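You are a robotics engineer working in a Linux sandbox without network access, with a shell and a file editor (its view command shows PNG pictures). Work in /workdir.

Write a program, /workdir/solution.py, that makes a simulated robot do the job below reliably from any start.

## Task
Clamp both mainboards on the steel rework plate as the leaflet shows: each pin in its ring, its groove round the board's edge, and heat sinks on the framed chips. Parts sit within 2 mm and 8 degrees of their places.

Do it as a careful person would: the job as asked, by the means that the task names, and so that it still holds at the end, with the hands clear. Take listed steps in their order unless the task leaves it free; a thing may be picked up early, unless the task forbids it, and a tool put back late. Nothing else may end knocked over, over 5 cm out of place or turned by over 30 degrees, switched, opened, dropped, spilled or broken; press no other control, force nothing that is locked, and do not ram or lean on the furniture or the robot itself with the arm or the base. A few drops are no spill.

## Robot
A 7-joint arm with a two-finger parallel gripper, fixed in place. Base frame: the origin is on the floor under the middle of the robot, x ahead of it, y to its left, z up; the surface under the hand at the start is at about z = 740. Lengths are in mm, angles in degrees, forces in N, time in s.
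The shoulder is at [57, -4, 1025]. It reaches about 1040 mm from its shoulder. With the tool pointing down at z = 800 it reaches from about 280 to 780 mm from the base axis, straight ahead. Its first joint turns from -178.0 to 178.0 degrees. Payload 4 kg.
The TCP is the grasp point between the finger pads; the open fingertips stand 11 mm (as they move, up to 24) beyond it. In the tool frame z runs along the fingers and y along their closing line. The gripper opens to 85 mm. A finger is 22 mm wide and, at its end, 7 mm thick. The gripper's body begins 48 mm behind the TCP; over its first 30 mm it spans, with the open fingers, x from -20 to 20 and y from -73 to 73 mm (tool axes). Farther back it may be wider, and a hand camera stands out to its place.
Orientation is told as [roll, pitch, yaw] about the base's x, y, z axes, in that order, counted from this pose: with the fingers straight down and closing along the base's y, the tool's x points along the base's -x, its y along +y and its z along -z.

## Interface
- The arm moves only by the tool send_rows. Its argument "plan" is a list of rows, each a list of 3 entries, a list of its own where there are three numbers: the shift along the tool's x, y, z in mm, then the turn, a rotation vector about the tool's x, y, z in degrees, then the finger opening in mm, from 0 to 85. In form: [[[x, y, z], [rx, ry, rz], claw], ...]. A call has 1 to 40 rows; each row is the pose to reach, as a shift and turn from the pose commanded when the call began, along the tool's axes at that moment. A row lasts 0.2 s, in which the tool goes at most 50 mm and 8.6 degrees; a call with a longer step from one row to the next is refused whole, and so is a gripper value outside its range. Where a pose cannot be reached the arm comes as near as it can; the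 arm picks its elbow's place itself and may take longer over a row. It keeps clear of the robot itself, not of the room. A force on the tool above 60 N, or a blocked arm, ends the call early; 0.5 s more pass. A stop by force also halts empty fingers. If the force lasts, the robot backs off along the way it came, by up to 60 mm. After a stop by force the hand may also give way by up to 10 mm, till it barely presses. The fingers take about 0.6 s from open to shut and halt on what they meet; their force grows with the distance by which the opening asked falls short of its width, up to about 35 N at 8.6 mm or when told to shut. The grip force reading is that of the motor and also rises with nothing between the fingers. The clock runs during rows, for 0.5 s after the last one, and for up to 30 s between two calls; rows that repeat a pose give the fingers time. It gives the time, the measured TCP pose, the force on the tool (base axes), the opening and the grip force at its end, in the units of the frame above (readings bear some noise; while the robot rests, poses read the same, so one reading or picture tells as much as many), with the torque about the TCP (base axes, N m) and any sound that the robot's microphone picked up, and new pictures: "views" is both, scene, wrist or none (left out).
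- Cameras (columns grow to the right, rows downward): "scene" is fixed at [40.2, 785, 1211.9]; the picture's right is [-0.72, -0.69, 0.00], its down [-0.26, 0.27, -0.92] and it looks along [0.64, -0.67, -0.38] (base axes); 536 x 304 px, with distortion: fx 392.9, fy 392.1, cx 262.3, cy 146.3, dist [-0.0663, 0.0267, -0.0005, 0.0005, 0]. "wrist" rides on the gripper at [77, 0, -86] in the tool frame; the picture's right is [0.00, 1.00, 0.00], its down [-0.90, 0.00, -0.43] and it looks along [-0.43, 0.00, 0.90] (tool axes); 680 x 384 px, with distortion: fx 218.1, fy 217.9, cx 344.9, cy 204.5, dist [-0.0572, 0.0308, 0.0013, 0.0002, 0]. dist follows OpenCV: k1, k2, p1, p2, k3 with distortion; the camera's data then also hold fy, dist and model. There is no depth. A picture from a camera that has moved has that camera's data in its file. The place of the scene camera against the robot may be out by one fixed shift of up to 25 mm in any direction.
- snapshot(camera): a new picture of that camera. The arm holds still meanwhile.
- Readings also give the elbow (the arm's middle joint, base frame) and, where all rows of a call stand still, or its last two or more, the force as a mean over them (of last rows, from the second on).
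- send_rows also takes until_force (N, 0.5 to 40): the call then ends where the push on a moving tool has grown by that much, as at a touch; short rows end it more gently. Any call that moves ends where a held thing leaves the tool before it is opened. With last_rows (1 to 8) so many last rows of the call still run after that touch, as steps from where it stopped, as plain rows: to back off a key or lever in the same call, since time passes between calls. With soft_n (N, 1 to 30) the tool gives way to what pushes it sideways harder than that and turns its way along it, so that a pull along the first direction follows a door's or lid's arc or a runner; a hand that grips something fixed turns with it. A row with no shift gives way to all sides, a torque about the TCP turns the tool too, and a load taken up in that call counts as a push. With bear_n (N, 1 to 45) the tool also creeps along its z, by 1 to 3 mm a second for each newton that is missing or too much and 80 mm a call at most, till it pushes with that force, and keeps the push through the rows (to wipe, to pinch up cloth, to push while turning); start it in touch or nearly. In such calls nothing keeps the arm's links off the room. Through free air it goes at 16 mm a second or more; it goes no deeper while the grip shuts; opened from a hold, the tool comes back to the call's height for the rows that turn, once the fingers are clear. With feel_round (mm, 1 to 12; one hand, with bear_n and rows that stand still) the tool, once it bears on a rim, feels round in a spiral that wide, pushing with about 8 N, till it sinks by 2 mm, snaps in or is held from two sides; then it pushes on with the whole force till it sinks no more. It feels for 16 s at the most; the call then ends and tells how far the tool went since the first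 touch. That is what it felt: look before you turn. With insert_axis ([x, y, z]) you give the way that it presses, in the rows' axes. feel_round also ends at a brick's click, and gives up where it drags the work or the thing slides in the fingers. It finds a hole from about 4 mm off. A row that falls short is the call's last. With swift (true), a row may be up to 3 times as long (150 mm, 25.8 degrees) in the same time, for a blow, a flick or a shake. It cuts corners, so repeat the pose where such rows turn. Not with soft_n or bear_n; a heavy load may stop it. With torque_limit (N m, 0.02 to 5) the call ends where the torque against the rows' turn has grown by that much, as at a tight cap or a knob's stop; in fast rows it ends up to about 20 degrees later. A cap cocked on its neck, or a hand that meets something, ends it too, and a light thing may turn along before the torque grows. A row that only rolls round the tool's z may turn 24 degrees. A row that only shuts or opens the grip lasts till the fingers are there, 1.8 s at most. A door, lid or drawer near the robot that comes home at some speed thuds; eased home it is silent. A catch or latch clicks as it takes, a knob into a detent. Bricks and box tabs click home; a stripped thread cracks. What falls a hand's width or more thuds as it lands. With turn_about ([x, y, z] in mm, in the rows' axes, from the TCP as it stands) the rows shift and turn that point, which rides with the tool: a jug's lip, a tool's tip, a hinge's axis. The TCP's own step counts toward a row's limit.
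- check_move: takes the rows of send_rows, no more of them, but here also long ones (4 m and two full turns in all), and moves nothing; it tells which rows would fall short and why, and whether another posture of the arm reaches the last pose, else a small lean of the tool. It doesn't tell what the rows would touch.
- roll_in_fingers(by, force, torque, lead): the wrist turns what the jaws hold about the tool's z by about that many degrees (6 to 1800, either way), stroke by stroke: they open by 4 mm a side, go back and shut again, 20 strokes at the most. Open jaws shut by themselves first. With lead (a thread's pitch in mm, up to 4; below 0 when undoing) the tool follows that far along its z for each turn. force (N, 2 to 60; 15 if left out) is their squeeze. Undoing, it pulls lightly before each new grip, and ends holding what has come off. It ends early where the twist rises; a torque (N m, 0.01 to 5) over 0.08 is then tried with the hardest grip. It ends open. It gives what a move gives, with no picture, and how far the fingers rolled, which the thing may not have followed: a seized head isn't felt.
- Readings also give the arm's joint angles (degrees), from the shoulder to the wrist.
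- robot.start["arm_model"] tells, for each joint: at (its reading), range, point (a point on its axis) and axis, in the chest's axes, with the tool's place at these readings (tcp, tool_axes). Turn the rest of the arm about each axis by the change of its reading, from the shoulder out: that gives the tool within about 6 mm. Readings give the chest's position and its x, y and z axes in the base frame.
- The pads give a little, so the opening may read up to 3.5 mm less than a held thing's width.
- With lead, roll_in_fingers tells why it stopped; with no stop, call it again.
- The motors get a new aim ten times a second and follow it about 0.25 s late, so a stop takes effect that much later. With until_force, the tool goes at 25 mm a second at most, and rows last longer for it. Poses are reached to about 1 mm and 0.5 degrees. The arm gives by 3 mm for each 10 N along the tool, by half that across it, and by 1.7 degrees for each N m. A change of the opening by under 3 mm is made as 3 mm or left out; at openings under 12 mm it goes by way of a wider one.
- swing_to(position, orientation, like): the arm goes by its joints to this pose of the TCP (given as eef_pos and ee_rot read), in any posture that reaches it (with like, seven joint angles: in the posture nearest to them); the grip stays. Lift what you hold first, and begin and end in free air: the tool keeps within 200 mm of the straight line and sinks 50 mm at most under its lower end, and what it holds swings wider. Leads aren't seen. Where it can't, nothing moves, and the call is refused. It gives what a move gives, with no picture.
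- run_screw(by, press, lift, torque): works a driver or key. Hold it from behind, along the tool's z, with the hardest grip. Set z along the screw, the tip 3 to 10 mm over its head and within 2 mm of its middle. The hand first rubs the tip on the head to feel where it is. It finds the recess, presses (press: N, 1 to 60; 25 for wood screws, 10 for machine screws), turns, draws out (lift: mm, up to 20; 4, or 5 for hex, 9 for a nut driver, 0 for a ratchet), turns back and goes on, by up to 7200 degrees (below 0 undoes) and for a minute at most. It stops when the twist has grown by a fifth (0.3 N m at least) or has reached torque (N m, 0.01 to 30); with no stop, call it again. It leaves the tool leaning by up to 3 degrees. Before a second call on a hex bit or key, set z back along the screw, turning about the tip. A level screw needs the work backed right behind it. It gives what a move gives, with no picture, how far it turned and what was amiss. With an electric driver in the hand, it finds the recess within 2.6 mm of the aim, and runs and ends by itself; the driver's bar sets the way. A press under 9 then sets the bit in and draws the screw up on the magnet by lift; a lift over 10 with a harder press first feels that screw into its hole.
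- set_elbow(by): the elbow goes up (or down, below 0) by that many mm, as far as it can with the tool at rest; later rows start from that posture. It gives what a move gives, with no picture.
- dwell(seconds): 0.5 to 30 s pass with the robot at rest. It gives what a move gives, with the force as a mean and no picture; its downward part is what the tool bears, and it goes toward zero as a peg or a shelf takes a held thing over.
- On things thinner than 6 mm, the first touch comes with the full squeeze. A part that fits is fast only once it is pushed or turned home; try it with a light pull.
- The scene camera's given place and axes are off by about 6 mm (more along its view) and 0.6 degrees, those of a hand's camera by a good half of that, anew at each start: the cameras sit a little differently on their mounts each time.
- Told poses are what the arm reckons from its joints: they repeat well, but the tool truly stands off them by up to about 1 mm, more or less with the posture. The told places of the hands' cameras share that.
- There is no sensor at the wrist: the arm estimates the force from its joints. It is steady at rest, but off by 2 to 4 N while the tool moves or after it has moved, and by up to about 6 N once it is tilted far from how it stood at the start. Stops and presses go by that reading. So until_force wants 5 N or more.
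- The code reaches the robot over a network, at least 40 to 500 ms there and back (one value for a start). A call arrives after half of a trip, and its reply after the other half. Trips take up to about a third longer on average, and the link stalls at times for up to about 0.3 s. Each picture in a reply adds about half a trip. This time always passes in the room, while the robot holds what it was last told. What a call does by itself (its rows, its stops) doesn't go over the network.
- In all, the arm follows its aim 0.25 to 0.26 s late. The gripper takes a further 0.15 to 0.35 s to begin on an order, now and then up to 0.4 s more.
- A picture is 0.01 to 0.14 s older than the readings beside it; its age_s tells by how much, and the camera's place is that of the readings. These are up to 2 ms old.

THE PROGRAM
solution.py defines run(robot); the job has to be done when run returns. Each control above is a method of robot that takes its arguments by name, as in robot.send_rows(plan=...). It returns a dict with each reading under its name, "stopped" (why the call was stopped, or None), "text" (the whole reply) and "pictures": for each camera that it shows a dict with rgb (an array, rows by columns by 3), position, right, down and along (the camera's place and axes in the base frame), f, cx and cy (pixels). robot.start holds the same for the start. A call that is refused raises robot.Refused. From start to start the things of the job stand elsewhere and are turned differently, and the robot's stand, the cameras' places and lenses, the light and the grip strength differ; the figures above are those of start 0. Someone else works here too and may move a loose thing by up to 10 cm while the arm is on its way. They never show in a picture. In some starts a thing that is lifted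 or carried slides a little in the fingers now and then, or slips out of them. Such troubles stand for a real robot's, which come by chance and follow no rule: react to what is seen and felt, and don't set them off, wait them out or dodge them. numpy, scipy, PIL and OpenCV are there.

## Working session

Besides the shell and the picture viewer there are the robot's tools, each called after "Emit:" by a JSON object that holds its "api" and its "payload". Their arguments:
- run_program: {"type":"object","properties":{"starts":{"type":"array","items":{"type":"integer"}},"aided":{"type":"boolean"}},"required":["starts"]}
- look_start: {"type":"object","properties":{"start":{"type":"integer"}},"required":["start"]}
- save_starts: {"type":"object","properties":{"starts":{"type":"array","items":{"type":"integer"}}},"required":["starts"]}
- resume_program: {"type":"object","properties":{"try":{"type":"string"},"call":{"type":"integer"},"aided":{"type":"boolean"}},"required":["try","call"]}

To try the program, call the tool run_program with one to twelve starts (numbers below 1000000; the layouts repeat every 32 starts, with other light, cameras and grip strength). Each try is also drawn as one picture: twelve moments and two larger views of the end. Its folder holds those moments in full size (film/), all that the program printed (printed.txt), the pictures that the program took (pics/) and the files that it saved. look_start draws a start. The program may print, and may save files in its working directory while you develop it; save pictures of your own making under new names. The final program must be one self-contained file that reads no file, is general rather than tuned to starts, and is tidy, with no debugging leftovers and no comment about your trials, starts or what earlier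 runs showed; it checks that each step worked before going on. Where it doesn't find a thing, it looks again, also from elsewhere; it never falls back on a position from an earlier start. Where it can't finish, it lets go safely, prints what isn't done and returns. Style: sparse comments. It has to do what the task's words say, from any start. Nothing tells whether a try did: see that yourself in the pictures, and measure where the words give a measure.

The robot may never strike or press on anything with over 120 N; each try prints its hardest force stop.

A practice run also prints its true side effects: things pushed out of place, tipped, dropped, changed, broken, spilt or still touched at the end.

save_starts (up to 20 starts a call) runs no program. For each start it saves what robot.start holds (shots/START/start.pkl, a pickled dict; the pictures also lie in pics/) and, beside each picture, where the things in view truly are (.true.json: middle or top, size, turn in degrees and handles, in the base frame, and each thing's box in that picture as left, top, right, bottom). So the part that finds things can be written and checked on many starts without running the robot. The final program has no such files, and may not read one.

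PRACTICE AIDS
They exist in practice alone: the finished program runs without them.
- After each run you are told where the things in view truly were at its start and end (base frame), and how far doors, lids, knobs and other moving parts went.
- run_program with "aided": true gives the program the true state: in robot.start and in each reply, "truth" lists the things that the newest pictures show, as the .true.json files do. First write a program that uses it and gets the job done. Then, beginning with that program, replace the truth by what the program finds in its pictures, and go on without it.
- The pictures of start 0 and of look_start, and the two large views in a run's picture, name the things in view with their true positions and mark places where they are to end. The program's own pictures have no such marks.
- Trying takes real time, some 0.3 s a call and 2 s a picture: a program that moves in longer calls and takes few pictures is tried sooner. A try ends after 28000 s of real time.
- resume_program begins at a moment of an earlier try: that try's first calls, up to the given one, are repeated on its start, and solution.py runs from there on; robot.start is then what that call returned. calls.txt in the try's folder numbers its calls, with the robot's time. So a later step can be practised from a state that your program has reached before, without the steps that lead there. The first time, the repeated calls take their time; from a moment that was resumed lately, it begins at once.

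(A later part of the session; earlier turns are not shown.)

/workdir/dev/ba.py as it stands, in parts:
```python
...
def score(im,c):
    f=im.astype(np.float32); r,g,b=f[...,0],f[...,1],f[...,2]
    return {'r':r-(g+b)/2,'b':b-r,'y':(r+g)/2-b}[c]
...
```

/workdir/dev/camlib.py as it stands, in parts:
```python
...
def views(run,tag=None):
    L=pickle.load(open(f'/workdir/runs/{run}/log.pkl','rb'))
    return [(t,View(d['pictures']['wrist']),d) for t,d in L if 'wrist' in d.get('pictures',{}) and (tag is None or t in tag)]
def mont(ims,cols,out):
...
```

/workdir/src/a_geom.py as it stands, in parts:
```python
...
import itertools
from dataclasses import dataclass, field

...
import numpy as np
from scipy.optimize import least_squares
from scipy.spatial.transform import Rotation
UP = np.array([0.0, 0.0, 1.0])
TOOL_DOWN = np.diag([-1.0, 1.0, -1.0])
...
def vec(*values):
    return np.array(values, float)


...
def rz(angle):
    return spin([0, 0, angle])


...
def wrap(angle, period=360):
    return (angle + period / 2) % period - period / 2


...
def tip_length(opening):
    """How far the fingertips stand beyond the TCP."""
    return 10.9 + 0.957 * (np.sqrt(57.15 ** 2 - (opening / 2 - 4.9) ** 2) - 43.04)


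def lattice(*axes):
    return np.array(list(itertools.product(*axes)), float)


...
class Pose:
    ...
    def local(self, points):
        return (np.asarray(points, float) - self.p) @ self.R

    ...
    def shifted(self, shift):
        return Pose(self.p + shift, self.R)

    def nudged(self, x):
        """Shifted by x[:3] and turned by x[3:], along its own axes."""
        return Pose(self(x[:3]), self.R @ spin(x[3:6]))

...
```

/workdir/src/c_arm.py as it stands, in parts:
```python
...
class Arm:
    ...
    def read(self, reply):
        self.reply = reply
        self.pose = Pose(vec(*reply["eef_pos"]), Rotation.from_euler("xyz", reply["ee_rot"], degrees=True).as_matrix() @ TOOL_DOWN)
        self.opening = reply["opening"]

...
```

```bash
cd /workdir && cat > src/b_view.py <<'E'


RED, BLUE, WARM, WHITE = range(4)


class View:
    """A wrist picture. The camera's told place is corrected by the shared array mount."""

    def __init__(self, picture, hand, opening, mount):
        axes = Rotation.from_matrix(np.c_[picture["right"], picture["down"], picture["along"]]).as_matrix()
        self.told, self.hand, self.opening, self.mount = Pose(vec(*picture["position"]), axes), hand, opening, mount
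        self.focal, self.middle, self.dist = vec(picture["f"], picture["fy"]), vec(picture["cx"], picture["cy"]), picture["dist"]
        self.rgb = picture["rgb"]
        r, g, b = self.rgb.transpose(2, 0, 1).astype(np.float32)
        teal = (2 * r < np.minimum(g, b)) & (abs(g - b) < 0.25 * g) & (g > 40)
        self.gain = (120 / np.median(self.rgb[teal], axis=0)[[1, 1, 2]] if teal.sum() > 500 else np.ones(3)).astype(np.float32)

    @cached_property
    def layers(self):
        r, g, b = cv2.GaussianBlur(self.rgb * self.gain, (0, 0), 0.5).transpose(2, 0, 1)
        return np.stack([r - g, b - r, r - b, np.minimum(r, np.minimum(g, b))])

    @cached_property
    def clear(self):
        """Where the hand does not hide the scene."""
        tip, half = tip_length(self.opening), self.opening / 2
        pad = lattice([-11.5, 11.5], [half - 0.5, half + 7.5], [tip, tip - 38])
        link = np.vstack([lattice([-8, 8], [half + 14], [tip - 5]), lattice([-15, 15], [half, half + 25], [tip - 30]),
                          lattice([-20, 20], [max(half - 22, 0), 54 + half / 2], [-38, -55])])
        mask = np.ones(self.rgb.shape[:2], np.uint8)
        for piece in (pad, link, pad * [1, -1, 1], link * [1, -1, 1], lattice([-20, 24], [-35, 35], [-42, -55])):
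            cv2.fillConvexPoly(mask, cv2.convexHull(self.project(self.hand(piece)).round().astype(np.int32)), 0)
        mask[[0, -1]] = mask[:, [0, -1]] = 0
        return cv2.erode(mask, np.ones((3, 3)))

    @property
    def camera(self):
        return self.told.nudged(self.mount)

    def project(self, points):
        c = self.camera.local(points)
        xy = c[..., :2] / np.maximum(c[..., 2:], 1)
        x, y = xy[..., 0], xy[..., 1]
        k1, k2, p1, p2, k3 = self.dist
        s = np.minimum(x * x + y * y, 5)
        tangential = np.stack([2 * p1 * x * y + p2 * (s + 2 * x * x), p1 * (s + 2 * y * y) + 2 * p2 * x * y], -1)
        return (xy * (1 + s * (k1 + s * (k2 + s * k3)))[..., None] + tangential) * self.focal + self.middle

    def sees(self, pixels):
        u, v = np.moveaxis(np.clip(np.round(pixels), 0, np.array(self.clear.shape[::-1]) - 1).astype(int), -1, 0)
        return self.clear[v, u] > 0

    def sample(self, layer, pixels):
        u, v = np.moveaxis(pixels, -1, 0)
        return map_coordinates(self.layers, np.broadcast_arrays(layer, v, u), order=1, mode="nearest")

    def colours(self, points):
        """The colours at a grid of points, and whether each is in sight."""
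        pixels = self.project(points).astype(np.float32)
        return cv2.remap(self.rgb, pixels, None, cv2.INTER_LINEAR) * self.gain, self.sees(pixels)
E
sed -i 's/^from dataclasses import dataclass, field/from dataclasses import dataclass, field\nfrom functools import cached_property/; s/^from scipy.optimize import least_squares/from scipy.ndimage import map_coordinates\nfrom scipy.optimize import least_squares/' src/a_geom.py
cat > dev/lib.py <<'E'
import glob,pickle,time,sys,json
for _f in sorted(glob.glob('/workdir/src/*.py')): exec(compile(open(_f).read(),_f,'exec'))
np.set_printoptions(precision=2,suppress=True,linewidth=200)
def hand_of(d): return Pose(vec(*d["eef_pos"]), Rotation.from_euler("xyz", d["ee_rot"], degrees=True).as_matrix() @ TOOL_DOWN)
def load(run,mount=None):
    L=pickle.load(open(f'/workdir/runs/{run}/log.pkl','rb')); mount=np.zeros(6) if mount is None else mount
    return [(t,View(d['pictures']['wrist'],hand_of(d),d['opening'],mount),d) for t,d in L if 'wrist' in d.get('pictures',{}) and 'eef_pos' in d]
def mont(ims,cols,out='/tmp/a.png'):
    ims=[np.clip(i,0,255).astype(np.uint8) for i in ims]; ims=[np.dstack([i]*3) if i.ndim==2 else i for i in ims]
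    h=max(i.shape[0] for i in ims); w=max(i.shape[1] for i in ims)
    ims=[cv2.copyMakeBorder(np.ascontiguousarray(i),0,h-i.shape[0],0,w-i.shape[1],0) for i in ims]
    while len(ims)%cols: ims.append(ims[0]*0)
    cv2.imwrite(out,np.vstack([np.hstack(ims[i:i+cols]) for i in range(0,len(ims),cols)])[...,::-1])
def crop(v,P,half=30,sc=4,pts=(),txt=''):
    u=np.round(v.project(np.array(P,float))).astype(int); u=np.clip(u,0,[679,383])
    im=cv2.copyMakeBorder(v.rgb,half,half,half,half,0)[u[1]:u[1]+2*half,u[0]:u[0]+2*half]
    im=cv2.resize(im,None,fx=sc,fy=sc,interpolation=cv2.INTER_CUBIC)
    for k,Q in enumerate(pts):
        for q in (v.project(Q) if Q.shape[-1]==3 else Q).reshape(-1,2):
            cv2.circle(im,tuple(np.round(((q-u+half+.5)*sc-.5)*16).astype(int)),14,[(255,0,255),(0,255,0),(255,255,0)][k%3],-1,16,4)
    cv2.putText(im,txt,(2,12),0,.42,(255,255,0),1,16)
    return im
E
cat > /tmp/a.py <<'E'
exec(open('dev/lib.py').read())
V=load('006_start16',np.load('dev/fix16.npy'))
ims=[]
for i in (22,5,11,14):
    v=V[i][1]; im=v.rgb*1.5; e=v.clear!=cv2.erode(v.clear,np.ones((3,3))); im[e]=[255,0,255]; ims.append(im)
mont(ims,2)
E
python /tmp/a.py
```

```text
(no output)
```

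View /tmp/a.png

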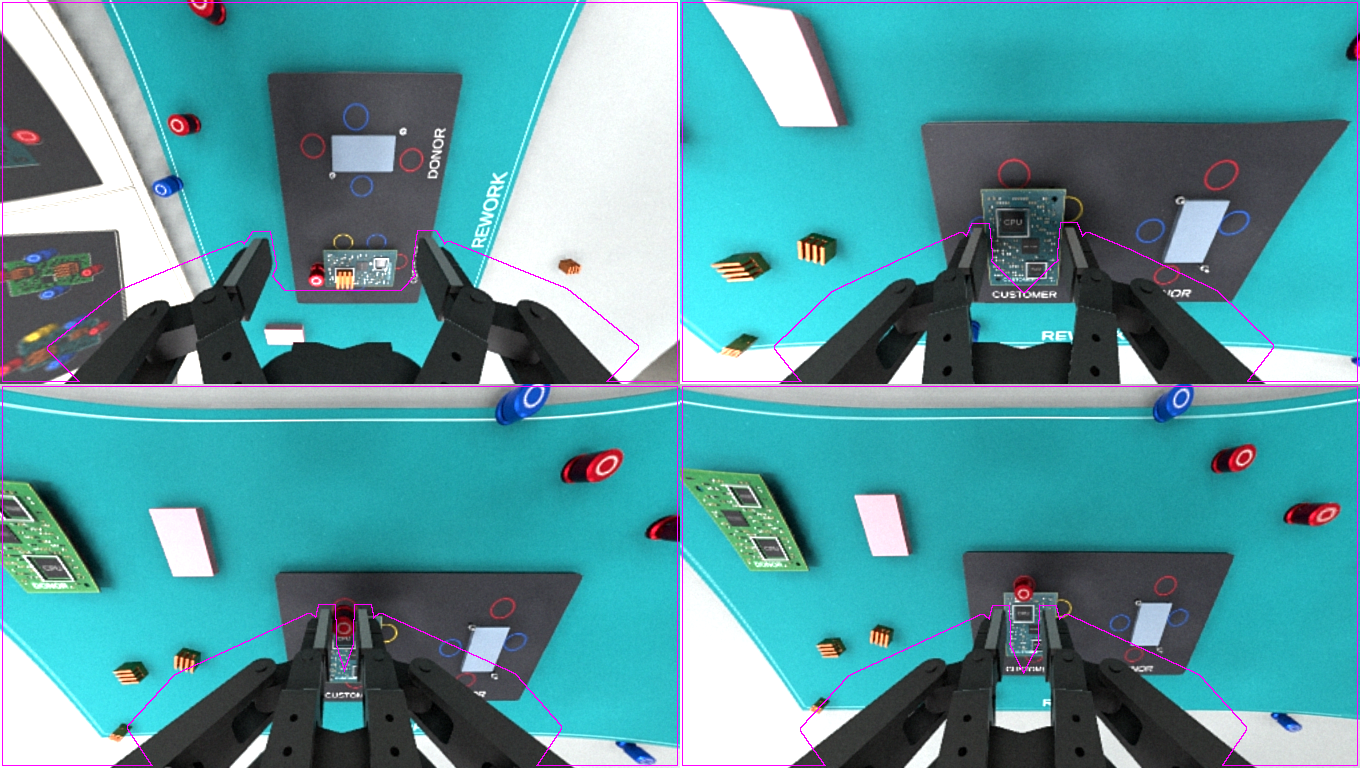

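```bash
cd /workdir && python - <<'E'
s=open('src/b_view.py').read()
a=s.index("        pad = lattice"); b=s.index("        mask = np.ones")
s=s[:a]+'''        pad = lattice([-11, 11], [half + 0.5, half + 7.5], [tip, tip - 38])
        link = np.vstack([lattice([-7, 7], [half + 13], [tip - 6]), lattice([-14, 14], [half + 4, half + 22], [tip - 40]),
                          lattice([-19, 19], [half / 2 + 2, half / 2 + 50], [-52, -62])])
'''+s[b:]
s=s.replace("lattice([-20, 24], [-35, 35], [-42, -55])","lattice([-20, 24], [-35, 35], [-55, -65])")
open('src/b_view.py','w').write(s)
E
python /tmp/a.py
```

```text
(no output)
```

View /tmp/a.png

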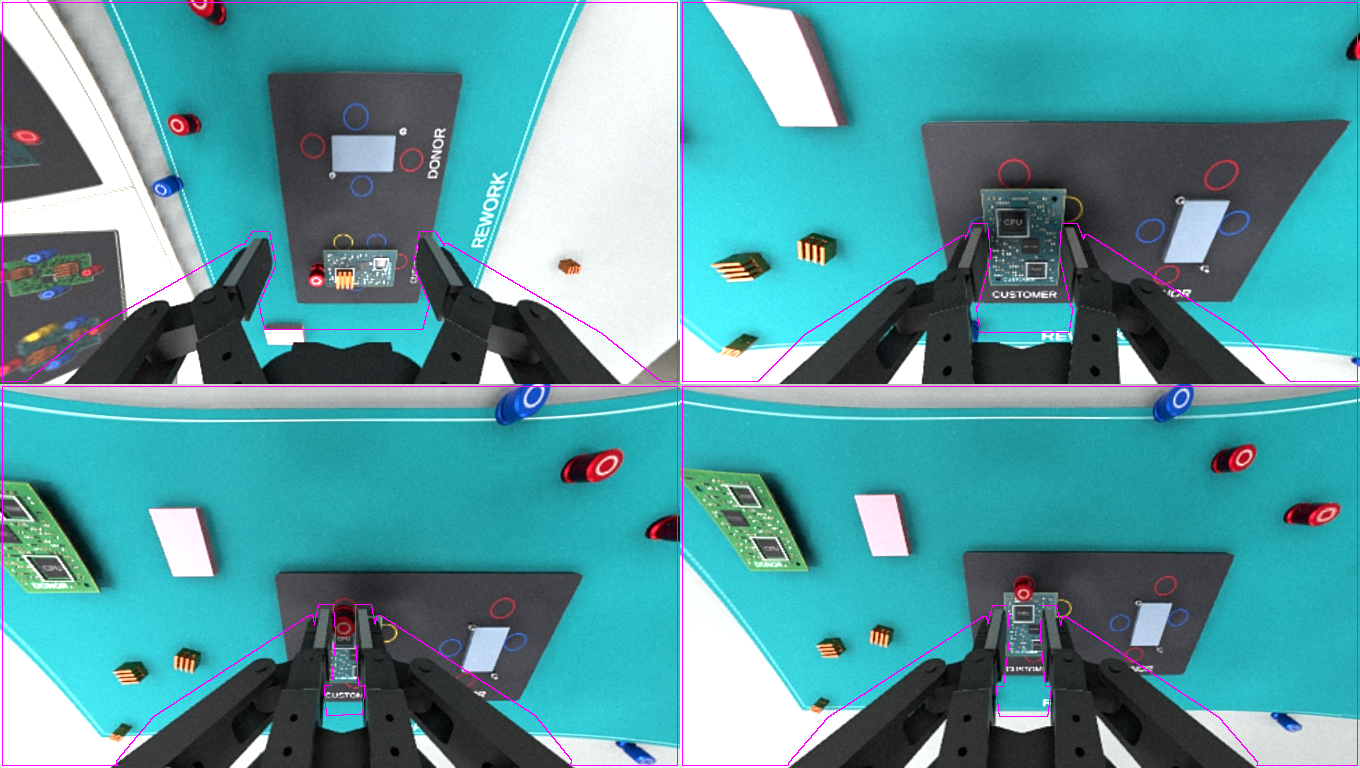

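```bash
cd /workdir && cat >> src/b_view.py <<'E'


@dataclass
class Lines:
    """Stations on the bright lines of a thing's top, or on edges whose bright side lies along across."""
    points: np.ndarray
    across: np.ndarray
    layer: np.ndarray
    gap: np.ndarray
    edge: np.ndarray

    @staticmethod
    def of(points, across, layer, gap, edge=False):
        n = len(points)
        return Lines(points, np.broadcast_to(across, (n, 3)), np.full(n, layer), np.full(n, gap), np.full(n, edge))

    @staticmethod
    def ring(centre, radius, layer, gap):
        out = np.array([rz(a)[:, 0] for a in range(0, 360, 15)])
        return Lines.of(centre + radius * out, out, layer, gap)

    @staticmethod
    def frame(centre, half, count, layer, gap):
        sides = [(vec(*half, 0) * rz(a)[:, 0], vec(*half, 0) * rz(a)[:, 1], rz(a)[:, 0]) for a in range(0, 360, 90)]
        return Lines.join(Lines.of(centre + mid + np.outer(np.linspace(-0.8, 0.8, count), side), out, layer, gap)
                          for mid, side, out in sides)

    @staticmethod
    def join(pieces):
        return Lines(*map(np.concatenate, zip(*(vars(x).values() for x in pieces))))

    def moved(self, pose):
        return replace(self, points=pose(self.points), across=self.across @ pose.R.T)

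    def probe(self, view, pose):
        """Pixels of the stations, with the normal and the line's reach there."""
        at, along, across = view.project(pose(self.points + 0.1 * np.stack([0 * self.across, np.cross(UP, self.across), self.across])))
        normal = (along - at)[:, ::-1] * [1, -1] / (np.linalg.norm(along - at, axis=1, keepdims=True) + 1e-9)
        scale = 10 * ((across - at) * normal).sum(1)
        return at, normal * np.sign(scale)[:, None], np.maximum(abs(scale) * self.gap, 1.3)[:, None]

    def contrast(self, view, at, step):
        """Two measures of how the lines stand out at these pixels: a smooth one and a strict one."""
        low, mid, high = (view.sample(self.layer, at + k * step) for k in (-1, 0, 1))
        return (np.where(self.edge, high - low, mid - (low + high) / 2),
                np.where(self.edge, np.minimum(high - mid, mid - low), mid - np.maximum(low, high)))

    def scores(self, views, pose, shifts=np.zeros((1, 3))):
        """From 0 (absent) to 1: how well the lines show with the thing at each shift from pose."""
        total, count = 0, 0
        for view in views:
            _, normal, gap = self.probe(view, pose)
            at = view.project(pose(self.points) + shifts[:, None])
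            strict, seen = np.maximum(self.contrast(view, at, normal * gap)[1], 0), view.sees(at)
            total, count = total + (seen * strict / (strict + 6)).sum(1), count + seen.sum(1)
        return total / np.maximum(count, 0.4 * len(self.points))

    def search(self, views, pose, reach, step, turns=(0,)):
        """The best level shift and turn from pose, and its score."""
        span = np.arange(-(reach // step), reach // step + 1) * step
        shifts = lattice(span, span, [0])
        poses = [Pose(pose.p, rz(turn) @ pose.R) for turn in turns]
        scores = np.array([self.scores(views, x, shifts) for x in poses])
        i, j = np.unravel_index(scores.argmax(), scores.shape)
        return poses[i].shifted(shifts[j]), scores.max()

    def trace(self, view, pose, reach):
        """How far from each station its line lies in the picture, and the weight of that finding."""
        at, normal, gap = self.probe(view, pose)
        offsets = np.arange(-reach, reach + 0.1, 0.25)
        smooth, strict = self.contrast(view, at + offsets[:, None, None] * normal, normal * gap)
        best, n = smooth.argmax(0), np.arange(len(at))
        inner = np.clip(best, 1, len(offsets) - 2)
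        a, b, c = smooth[inner - 1, n], smooth[inner, n], smooth[inner + 1, n]
        strength = np.maximum(strict[inner, n], 0) * (best == inner) * view.sees(at)
        return at, normal, offsets[inner] + np.clip(0.125 * (c - a) / np.maximum(2 * b - a - c, 1e-6), -0.25, 0.25), strength / (strength + 12)

    def fit(self, views, pose, slack, mount_slack=()):
        """Refines pose (and the camera's mount); slack is the doubt per axis. Also gives the share of lines met."""
        slack, mount = np.r_[slack, mount_slack], views[0].mount
        for reach in (2.0, 1.5, 1.25):
            traces = [self.trace(view, pose, reach) for view in views]
            at, normal, offset, strength = map(np.concatenate, zip(*traces))
            before, columns = mount.copy(), []
            for x in np.diag(1e-2 * slack):
                mount[:len(mount_slack)] += x[6:]
                moved = np.concatenate([view.project(pose.nudged(x)(self.points)) for view in views])
                columns.append(100 * ((moved - at) * normal).sum(1))
                mount[:] = before
            J, miss = np.transpose(columns), offset
            for scale in (1.0, 0.6, 0.4, 0.3, 0.3):
                weight = strength / (1 + (miss / scale) ** 2) / 0.3 ** 2
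                x = np.linalg.solve(J.T * weight @ J + np.eye(len(slack)), J.T * weight @ offset)
                miss = offset - J @ x
            pose = pose.nudged(x * slack)
            mount[:len(mount_slack)] += (x * slack)[6:]
        seen = np.concatenate([view.sees(trace[0]) for view, trace in zip(views, traces)])
        return pose, ((abs(miss) < 0.5) & (strength > 0.25)).sum() / max(seen.sum(), 0.4 * len(self.points))
E
sed -i 's/^from dataclasses import dataclass, field/from dataclasses import dataclass, replace/' src/a_geom.py
cat > /tmp/a.py <<'E'
exec(open('dev/lib.py').read())
RG=[(RED,-62,39.15),(WARM,-28.75,16),(BLUE,-28.75,-16),(BLUE,-83.25,2),(RED,-52,-39.15),(RED,62,39.15),(BLUE,83.25,6),(BLUE,28.75,0),(RED,51,-39.15)]
out={}
for s in (4,10,20,27,28,29):
    V=load(f'008_start{s}'); pl=[t for t in V[0][2]['truth'] if 'plate' in t['name']][0]
    vs=[v for t,v,d in V if t=='plate']; m=vs[0].mount
    P=Pose(vec(*pl['centre'][:2],752),rz(pl['yaw']))
    rings=[Lines.ring(vec(x,y,0),8.7,c,1.4) for c,x,y in RG]; L=Lines.join(rings)
    t0=time.time()
    # coarse: each ring in each view
    obs=[]
    for v in vs:
        for r,(c,x,y) in zip(rings,RG):
            q,sc=r.search([v],P,8,.7)
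            if sc>.5: obs.append((v,vec(x,y,0),v.project(q([x,y,0]))))
    def res(x):
        m[:]=x[6:]; Q=P.nudged(x)
        return np.r_[np.concatenate([v.project(Q(p))-uv for v,p,uv in obs]),x[3:5]*3,x[6:9]/10,x[9:]]
    r=least_squares(res,np.zeros(12),loss='soft_l1'); m[:]=r.x[6:]; Q=P.nudged(r.x)
    print(s,len(obs),r.fun.std(),m,time.time()-t0)
    Q,q=L.fit(vs,Q,[2,2,2,.1,.1,1],[2,2,2,.3,.3,.3])
    print('  ',Q.p,Q.yaw,Q.tilt,q,m,L.scores(vs,Q),pl['centre'],pl['yaw'],time.time()-t0)
    print('  rings',np.array([Q.local(r.fit(vs,Q,[1,1,1e-3,1e-3,1e-3,1e-3])[0].p)[:2] for r in rings]).ravel())
    print('  views',np.array([Q.local(L.fit([v],Q,[1,1,1e-3,1e-3,1e-3,1])[0].p)[:2] for v in vs]).ravel())
    print('  rad',[np.round(np.median(np.concatenate([(lambda t:t[2][t[3]>.5])(Lines.join(Lines.ring(vec(x,y,0),rad,c,1.4) for c,x,y in RG).trace(v,Q,2)) for v in vs])),2) for rad in (8.5,8.7,8.9)])
    out[s]=(m.copy(),Q.p,Q.R)
pickle.dump(out,open('dev/cal.pkl','wb'))
E
python /tmp/a.py
```

```text
4 36 0.2715936191301486 [ 0.39 -1.1  -0.13 -0.51  0.38  0.17] 0.30359911918640137
   [566.62  54.01 752.51] -89.27788997714309 0.1083026630364582 0.9699074074074074 [ 0.54 -0.57 -1.27 -0.5   0.34  0.08] [0.74] [566.0, 54.0, 753.0] -89.0 0.33394360542297363
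  rings [ 0.01 -0.01  0.12 -0.06  0.1   0.06 -0.08 -0.01  0.01  0.02 -0.06 -0.04  0.08 -0.06 -0.13  0.   -0.01  0.06]
  views [-0.03  0.06  0.02 -0.01  0.04  0.01 -0.02 -0.04]
  rad [np.float64(0.34), np.float64(0.07), np.float64(-0.19)]
10 35 0.24434575275980022 [ 1.94  0.66  0.77 -0.03  0.09  0.02] 0.30296897888183594
   [557.02 -22.3  751.56] -4.131685599044552 0.060249937887295206 0.9456018518518519 [ 1.66  0.21  1.81 -0.05  0.14  0.29] [0.71] [557.0, -23.0, 753.0] -4.0 0.32794690132141113
  rings [ 0.03 -0.04  0.11 -0.09  0.12  0.09 -0.09 -0.01  0.01  0.07 -0.06  0.03  0.13  0.01 -0.17  0.02 -0.06 -0.03]
  views [ 0.09  0.12 -0.03 -0.07  0.06  0.03 -0.06 -0.01]
  rad [np.float64(0.33), np.float64(0.05), np.float64(-0.22)]
20 35 0.2502584477357265 [-1.28  2.3   0.75 -0.23 -0.02 -0.09] 0.24384808540344238
   [575.61  65.33 756.85] -89.63472800429145 0.08329681804772392 0.9699074074074074 [-0.84  2.93 -0.52 -0.22 -0.09 -0.38] [0.76] [575.0, 65.0, 753.0] -90.0 0.2673468589782715
  rings [ 0.04 -0.04  0.09 -0.08  0.11  0.11 -0.1  -0.02  0.02  0.03 -0.04 -0.03  0.07 -0.03 -0.16  0.02 -0.04  0.04]
  views [ 0.1   0.03 -0.07  0.02  0.16 -0.01 -0.12 -0.02]
  rad [np.float64(0.37), np.float64(0.09), np.float64(-0.18)]
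27 35 0.304345744146092 [ 3.25  0.39  0.43  0.1   0.39 -0.16] 0.2837555408477783
   [575.8  115.27 754.48] -87.88534032758987 0.10757888622333928 0.95707656612529 [ 2.82  0.32  0.88  0.19  0.86 -1.72] [0.74] [575.0, 115.0, 753.0] -90.0 0.30467844009399414
  rings [ 0.02  0.    0.14 -0.07  0.13  0.08 -0.11  0.01 -0.02  0.02 -0.07 -0.04  0.08 -0.01 -0.19 -0.02  0.    0.08]
  views [-0.04  0.14  0.07 -0.03  0.02  0.   -0.04 -0.05]
  rad [np.float64(0.36), np.float64(0.08), np.float64(-0.19)]
28 35 0.3758300053297915 [-2.37  0.88 -1.94 -0.16 -0.04  0.07] 0.26911354064941406
   [578.07 102.74 756.81] -90.13000283380794 0.05964892544102175 0.875 [-2.6   1.91 -5.55 -0.37 -0.03  0.41] [0.71] [579.0, 102.0, 753.0] -90.0 0.29512691497802734
  rings [-0.03  0.01  0.14 -0.13  0.13  0.11 -0.12 -0.02  0.03  0.06 -0.04 -0.07  0.1  -0.06 -0.15  0.01  0.01  0.08]
  views [-0.4   0.22  0.12 -0.08 -0.14  0.12  0.1  -0.1 ]
  rad [np.float64(0.35), np.float64(0.07), np.float64(-0.2)]
29 32 0.26839053190291273 [ 2.91 -0.78 -0.27 -0.49  0.01  0.05] 0.24985647201538086
   [574.79 164.42 750.08] -90.03110106345484 0.10552536628652177 0.9444444444444444 [ 2.9  -0.41 -0.25 -0.38 -0.01  0.13] [0.71] [575.0, 165.0, 753.0] -90.0 0.2764246463775635
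  rings [-0.04  0.    0.12 -0.07  0.15  0.1  -0.09 -0.02  0.02  0.03 -0.03 -0.07  0.06  0.   -0.16 -0.02 -0.04  0.07]
  views [-0.08  0.04  0.05 -0.03 -0.06  0.04  0.06 -0.02]
  rad [np.float64(0.35), np.float64(0.06), np.float64(-0.21)]
```

```bash
cd /workdir && cat > /tmp/a.py <<'E'
exec(open('dev/lib.py').read())
cal=pickle.load(open('dev/cal.pkl','rb'))
RG=[(RED,-62,39.13),(WARM,-28.63,15.92),(BLUE,-28.63,-15.92),(BLUE,-83.35,2),(RED,-52,-39.13),(RED,62,39.13),(BLUE,83.35,6),(BLUE,28.6,0),(RED,51,-39.13)]
L=Lines.join(Lines.ring(vec(x,y,0),8.75,c,1.4) for c,x,y in RG); rings=[Lines.ring(vec(x,y,0),8.75,c,1.4) for c,x,y in RG]
ims=[];out={}
for s in (4,10,20,27,28,29):
    V=load(f'008_start{s}'); pl=[t for t in V[0][2]['truth'] if 'plate' in t['name']][0]
    vs=[v for t,v,d in V if t in('plate','survey')]; m=vs[0].mount
    P=Pose(vec(*pl['centre'][:2],752),rz(pl['yaw']))
    obs=[]
    for v in vs:
        for r,(c,x,y) in zip(rings,RG):
            q,sc=r.search([v],P,8,.7)
            if sc>.4 and v.sees(v.project(q(r.points))).all(): obs.append((v,vec(x,y,0),v.project(q([x,y,0]))))
    def res(x):
        m[:]=x[6:]; Q=P.nudged(x)
        return np.r_[np.concatenate([v.project(Q(p))-uv for v,p,uv in obs]),x[2]*30,x[3:5]*3,x[6:9]/10,x[9:]]
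    r=least_squares(res,np.zeros(12),loss='soft_l1'); m[:]=r.x[6:]; Q=P.nudged(r.x)
    print(s,len(obs),r.fun.std(),m)
    Q,q=L.fit(vs,Q,[2,2,.001,.1,.1,1],[2,2,2,.3,.3,.3])
    print('  ',Q.p,round(Q.yaw,2),Q.tilt,q,m,L.scores(vs,Q),pl['centre'],pl['yaw'])
    print('  views',np.array([Q.local(L.fit([v],Q,[1,1,1e-3,1e-3,1e-3,1])[0].p)[:2] for v in vs]).ravel(),[round(L.fit([v],Q,[1,1,1,1e-3,1e-3,1])[1],2) for v in vs])
    out[s]=(m.copy(),Q.p,Q.R)
    X,Y=np.meshgrid(np.arange(860,300,-1.5),np.arange(620,-450,-1.5),indexing='ij'); G=np.dstack([X,Y,X*0+755])
    tot=0;W=0
    for t,v,d in V:
        if t=='survey':
            c,ok=v.colours(G); e=v.camera.p-G; w=ok*(e[...,2]/np.linalg.norm(e,axis=2))**8
            tot=tot+c*w[...,None]; W=W+w
    ims.append(tot/(W[...,None]+1e-9))
pickle.dump(out,open('dev/cal.pkl','wb'))
mont(ims,2)
E
python /tmp/a.py
```

```text
4 61 0.38832156393964495 [ 0.61 -1.46 -0.34 -0.67  0.29  0.18]
   [566.63  54.02 752.  ] -89.38 0.05940643984541256 0.7396021699819169 [ 0.74 -1.44 -0.68 -0.69  0.26  0.17] [0.53] [566.0, 54.0, 753.0] -89.0
  views [ 0.7   0.2   0.31 -0.58 -1.65 -0.78 -0.74  0.06 -0.11  0.07  0.02  0.01  0.14 -0.03 -0.02 -0.07] [np.float64(0.97), np.float64(0.83), np.float64(0.77), np.float64(0.95), np.float64(0.97), np.float64(0.98), np.float64(0.98), np.float64(0.99)]
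10 45 0.3024658265643374 [ 2.01 -0.79  1.25 -0.42  0.1  -0.09]
   [557.  -22.3 752. ] -3.85 0.03545193249145888 0.6461932181701855 [ 2.22  0.1   1.43 -0.14  0.03 -0.06] [0.48] [557.0, -23.0, 753.0] -4.0
  views [ 0.25 -0.21 -0.43 -0.25 -0.55  1.96  1.    1.18  0.22  0.12 -0.06 -0.11 -0.05  0.02 -0.03  0.03] [np.float64(0.73), np.float64(0.36), np.float64(0.28), np.float64(0.68), np.float64(0.96), np.float64(0.97), np.float64(0.97), np.float64(0.99)]
20 66 0.3764359541377803 [-0.63  0.03  4.26 -0.43 -0.26 -0.01]
   [575.63  65.36 752.  ] -90.05 0.10680873894315604 0.7775075987841945 [-0.46 -0.    3.94 -0.47 -0.3  -0.01] [0.57] [575.0, 65.0, 753.0] -90.0
  views [ 0.45  0.17  0.44 -0.52 -1.36 -0.61 -0.53  0.22  0.02  0.07 -0.05  0.01  0.31 -0.06 -0.1  -0.06] [np.float64(0.98), np.float64(0.89), np.float64(0.88), np.float64(0.99), np.float64(0.99), np.float64(1.0), np.float64(0.99), np.float64(0.97)]
27 55 0.351022721853115 [ 3.96 -1.32  3.57 -0.01  0.07  0.27]
   [575.8 115.3 752. ] -90.02 0.1006356336132766 0.7510548523206751 [ 3.96 -1.21  3.32  0.02  0.05  0.27] [0.55] [575.0, 115.0, 753.0] -90.0
  views [ 0.39  0.18  0.27 -0.3  -1.1  -0.39 -0.45  0.13 -0.09  0.3   0.11 -0.03  0.08 -0.13 -0.07 -0.04] [np.float64(0.9), np.float64(0.74), np.float64(0.63), np.float64(0.89), np.float64(0.97), np.float64(0.99), np.float64(0.97), np.float64(1.0)]
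28 59 0.42070849084115863 [-3.75 -0.75 -0.97 -0.51  0.46 -0.04]
   [578.07 102.7  752.  ] -89.51 0.19142357720492337 0.7216494845360825 [-3.73 -0.44 -0.97 -0.45  0.45 -0.07] [0.52] [579.0, 102.0, 753.0] -90.0
  views [ 0.25  0.12  0.49 -0.51 -1.21 -0.45 -0.82  0.32 -0.58  0.14  0.03 -0.05 -0.02  0.22  0.12 -0.14] [np.float64(0.91), np.float64(0.79), np.float64(0.69), np.float64(0.92), np.float64(0.98), np.float64(0.99), np.float64(0.97), np.float64(0.99)]
29 52 0.3805490008337856 [ 2.73  0.34 -1.77 -0.39  0.03  0.22]
   [574.8  164.43 752.  ] -90.08 0.09501824841551114 0.7103990326481258 [ 2.67  0.47 -1.8  -0.34  0.05  0.22] [0.51] [575.0, 165.0, 753.0] -90.0
  views [ 0.66  0.07 -0.1  -0.7  -1.38 -0.02 -0.82 -0.12 -0.08  0.    0.03 -0.02 -0.06  0.08  0.05 -0.02] [np.float64(0.93), np.float64(0.61), np.float64(0.68), np.float64(0.89), np.float64(0.94), np.float64(0.99), np.float64(0.98), np.float64(0.99)]
```

View /tmp/a.png

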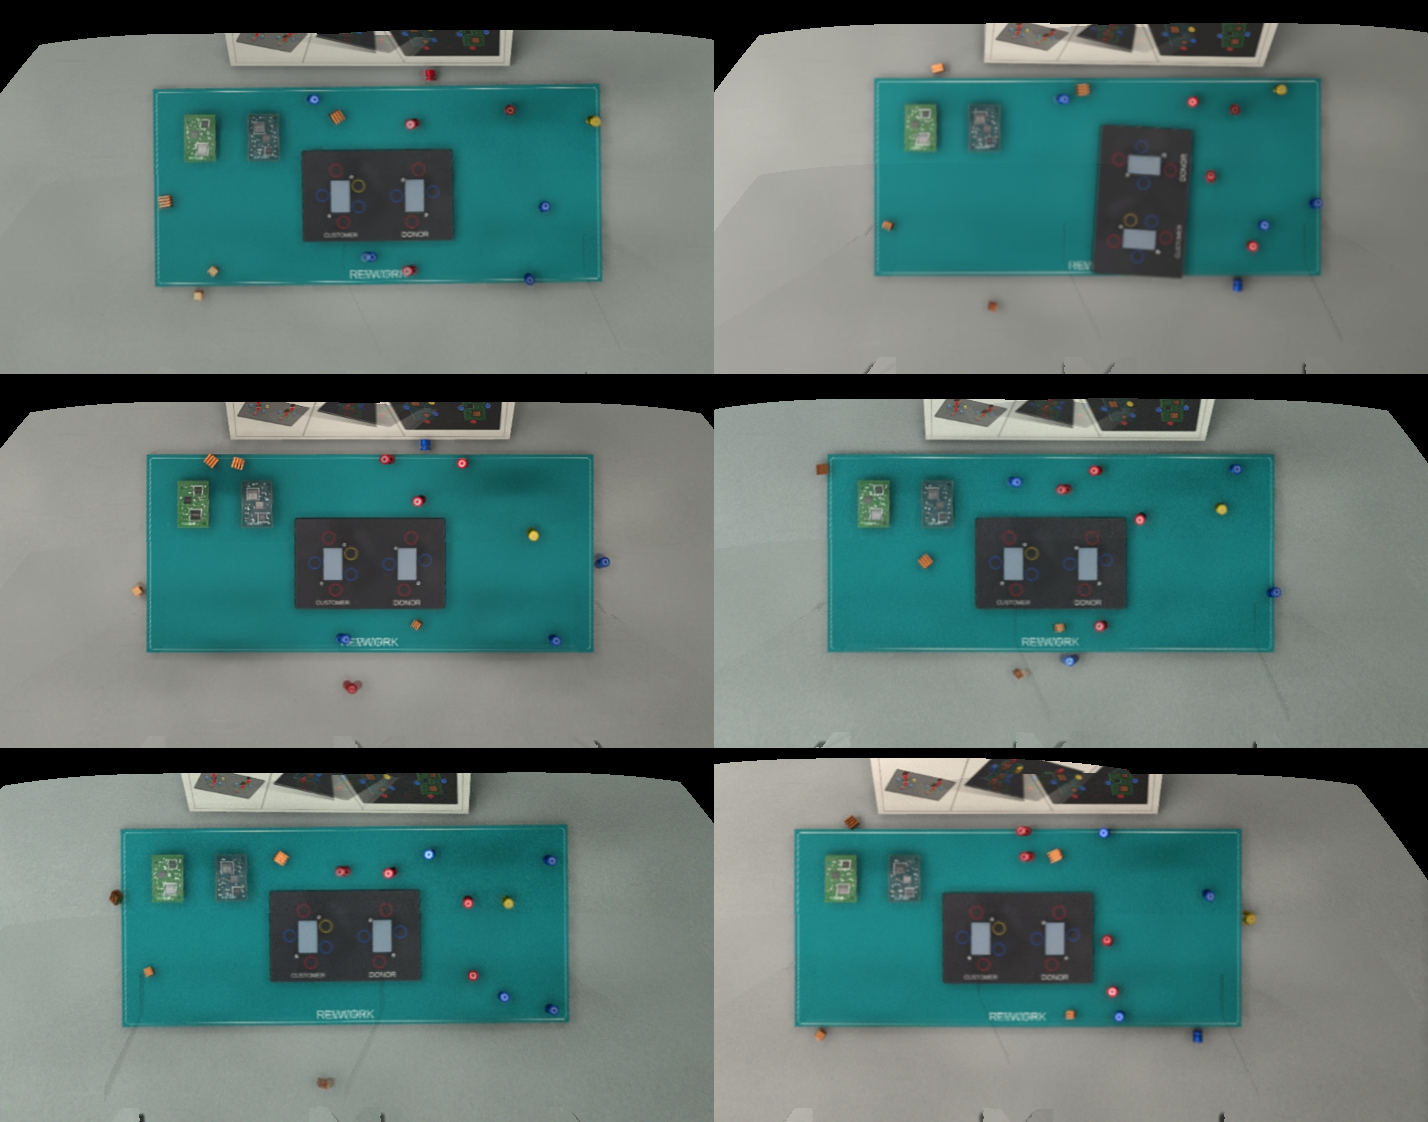

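```bash
cd /workdir && cat > /tmp/a.py <<'E'
exec(open('dev/lib.py').read())
cal=pickle.load(open('dev/cal.pkl','rb'))
def chart(vs,z,cell=1.5):
    X,Y=np.meshgrid(np.arange(250,950,cell),np.arange(-700,700,cell),indexing='ij'); G=np.dstack([X,Y,X*0+z])
    tot=0;W=0
    for v in vs:
        c,ok=v.colours(G); e=v.camera.p-G; w=ok*(e[...,2]/np.linalg.norm(e,axis=2))**12
        tot=tot+c*w[...,None]; W=W+w
    return G,(tot/(W[...,None]+1e-12)).astype(np.float32)
ims=[]
for s in (4,10,20,27,28,29):
    V=load(f'008_start{s}',cal[s][0]); vs=[v for t,v,d in V if t=='survey']
    T={ (t['name'],tuple(t['centre'])) for _,_,d in V for t in d['truth']}
    G,c=chart(vs,746); r,g,b=c.transpose(2,0,1)
    teal=(2*r<np.minimum(g,b))&(abs(g-b)<.25*g)&(g>40)
    n,lab,st,_=cv2.connectedComponentsWithStats(cv2.morphologyEx(teal.astype(np.uint8),cv2.MORPH_OPEN,np.ones((2,2))))
    m=cv2.morphologyEx(teal.astype(np.uint8),cv2.MORPH_OPEN,np.ones((2,2)))
    m=cv2.morphologyEx(m,cv2.MORPH_CLOSE,np.ones((5,5))); n,lab,st,_=cv2.connectedComponentsWithStats(m)
    rect=cv2.minAreaRect(G[lab==1+st[1:,4].argmax()][:,:2].astype(np.float32)); print(s,np.round(rect[0],1),np.round(rect[1],1),round(rect[2],2),[t for t in T if 'teal' in t[0]])
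    M=Pose(vec(*rect[0],740),rz(wrap(rect[2],90)))
    X,Y=np.meshgrid(np.arange(230,130,-.5),np.arange(380,-380,-.5),indexing='ij'); GG=M(np.dstack([X,Y,X*0]))
    a,ok=vs[1].colours(GG); a2,ok2=vs[2].colours(GG); im=np.where((Y>0)[...,None],a,a2); im[[60,80,100,120,140],::8]=[255,0,0]; ims.append(im)
    G,c=chart(vs,755); hsv=cv2.cvtColor(cv2.blur(c,(3,3))/255,cv2.COLOR_RGB2HSV)
    o=[]
    for nme,p in sorted(T):
        if 'pin' in nme or 'sink' in nme or 'main' in nme:
            i,j=int((p[0]-250)/1.5+.5),int((p[1]+700)/1.5+.5); k=10 if 'main' in nme else 2
            h=cv2.cvtColor(c[i-k:i+k+1,j-k:j+k+1].mean((0,1),keepdims=True)/255,cv2.COLOR_RGB2HSV)[0,0]
            o.append(f"{nme[:3]}:{h[0]:.0f}/{h[1]:.2f}/{h[2]:.2f}")
    print('   ',' '.join(o))
mont(ims,1)
E
python /tmp/a.py
```

```text
4 [583.2  55.9] [298.1 678.5] 0.66 []
    blu:222/0.54/0.47 blu:217/0.57/0.60 blu:221/0.55/0.67 blu:219/0.53/0.78 cus:180/0.17/0.36 don:121/0.18/0.52 lar:25/0.45/0.65 lar:24/0.66/0.64 red:355/0.44/0.61 red:355/0.44/0.70 red:2/0.54/0.45 red:354/0.83/0.59 sma:44/0.30/0.75 sma:37/0.37/0.74 yel:50/0.66/0.65
10 [595.8  46.2] [676.5 298.5] 90.0 []
    blu:219/0.81/0.48 blu:223/0.52/0.67 blu:221/0.61/0.51 blu:223/0.54/0.73 cus:182/0.14/0.40 don:118/0.18/0.54 lar:24/0.62/0.66 lar:26/0.58/0.95 red:358/0.51/0.79 red:358/0.57/0.63 red:3/0.54/0.41 red:358/0.52/0.83 sma:19/0.50/0.57 sma:28/0.54/0.64 yel:47/0.62/0.64
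20 [592.   67.2] [676.5 297. ] 90.0 []
    blu:223/0.56/0.60 blu:220/0.61/0.70 blu:224/0.50/0.56 blu:219/0.82/0.60 cus:173/0.09/0.44 don:118/0.23/0.44 lar:23/0.69/0.70 lar:21/0.71/0.73 red:359/0.56/0.63 red:353/0.42/0.86 red:356/0.52/0.90 red:354/0.60/0.72 sma:26/0.59/0.69 sma:31/0.47/0.84 yel:46/0.63/0.88
27 [592.8 116.8] [676.5 298.5] 90.0 []
    blu:215/0.44/0.82 blu:219/0.65/0.56 blu:221/0.58/0.80 blu:220/0.62/0.59 cus:182/0.21/0.38 don:130/0.21/0.54 lar:24/0.68/0.72 lar:24/0.65/0.46 red:354/0.41/0.81 red:355/0.47/0.87 red:355/0.54/0.69 red:356/0.56/0.80 sma:25/0.45/0.48 sma:30/0.50/0.69 yel:50/0.60/0.77
28 [594.7 104.6] [298.6 678.8] 0.56 []
    blu:220/0.60/0.54 blu:221/0.57/0.77 blu:221/0.58/0.56 blu:214/0.47/0.97 cus:182/0.19/0.42 don:131/0.22/0.56 lar:27/0.64/0.36 lar:25/0.64/0.95 red:359/0.49/0.81 red:357/0.53/0.87 red:354/0.52/0.80 red:355/0.58/0.58 sma:24/0.48/0.48 sma:25/0.62/0.78 yel:52/0.62/0.71
29 [591.2 166.2] [676.5 298.5] 90.0 [('teal work board', (590.0, 165.0, 747.0))]
    blu:219/0.84/0.49 blu:223/0.52/0.91 blu:223/0.61/0.58 blu:224/0.52/0.94 cus:181/0.14/0.41 don:111/0.20/0.53 lar:24/0.62/0.99 lar:21/0.74/0.48 red:355/0.40/1.02 red:358/0.55/0.86 red:357/0.58/0.74 red:357/0.55/0.78 sma:22/0.59/0.78 sma:24/0.61/0.85 yel:45/0.63/0.62
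```

View /tmp/a.png

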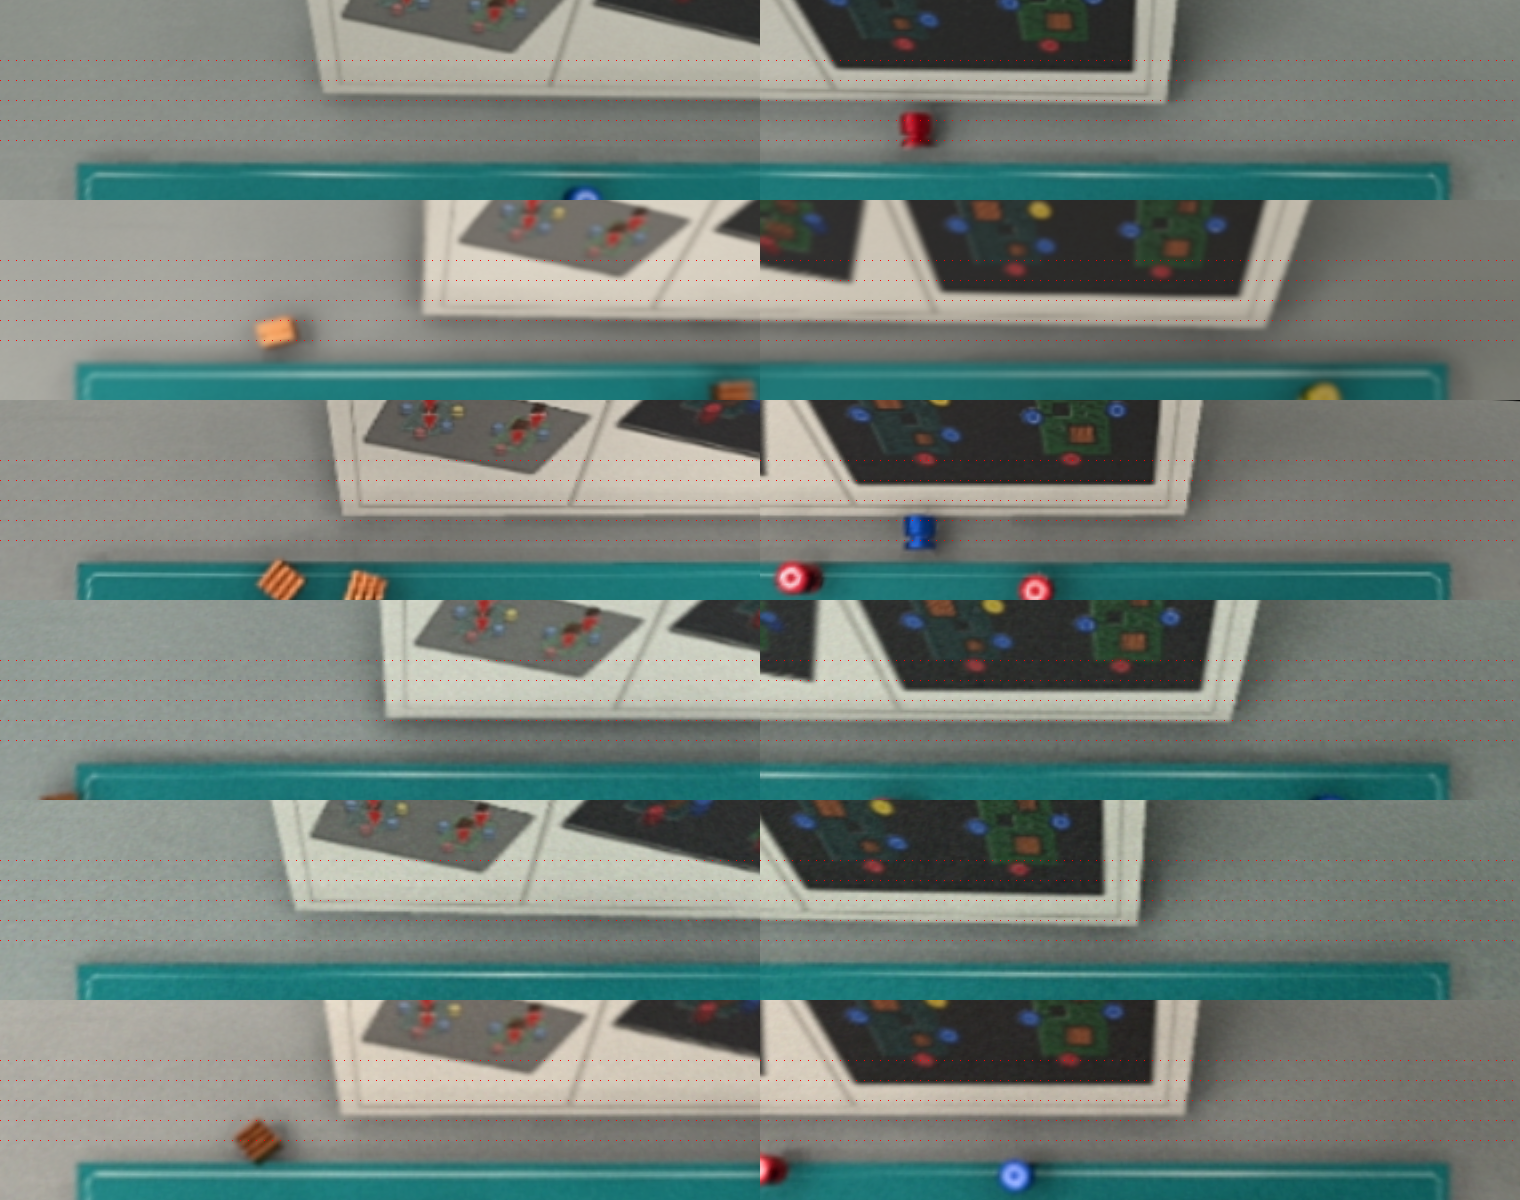

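```bash
cd /workdir && cat > /tmp/a.py <<'E'
exec(open('dev/lib.py').read())
cal=pickle.load(open('dev/cal.pkl','rb'))
def chart(vs,z,cell=1.5):
    X,Y=np.meshgrid(np.arange(860,300,-1.5),np.arange(620,-450,-1.5),indexing='ij'); G=np.dstack([X,Y,X*0+z])
    tot=0;W=0
    for v in vs:
        c,ok=v.colours(G); e=v.camera.p-G; w=ok*(e[...,2]/np.linalg.norm(e,axis=2))**12
        tot=tot+c*w[...,None]; W=W+w
    return G,(tot/(W[...,None]+1e-12)).astype(np.float32)
ims=[]
for s in (4,10,28):
    V=load(f'008_start{s}',cal[s][0]); vs=[v for t,v,d in V if t=='survey']
    G,c=chart(vs,755); g=c[...,1]
    e=np.abs(cv2.GaussianBlur(g,(0,0),.6)-cv2.GaussianBlur(g,(0,0),1.5)); e=cv2.medianBlur(np.clip(cv2.blur(e,(3,3))*30,0,255).astype(np.uint8),25)
    print(e.max())
    ims.append(e*2.)
    h,sa,va=cv2.cvtColor(cv2.blur(c,(3,3))/255,cv2.COLOR_RGB2HSV).transpose(2,0,1)
    ims.append(((sa>.25)&(va>.2)&((h<70)|(h>205)))[...,None]*c*1.5+20)
mont(ims,2)
E
python /tmp/a.py
```

```text
255
243
255
```

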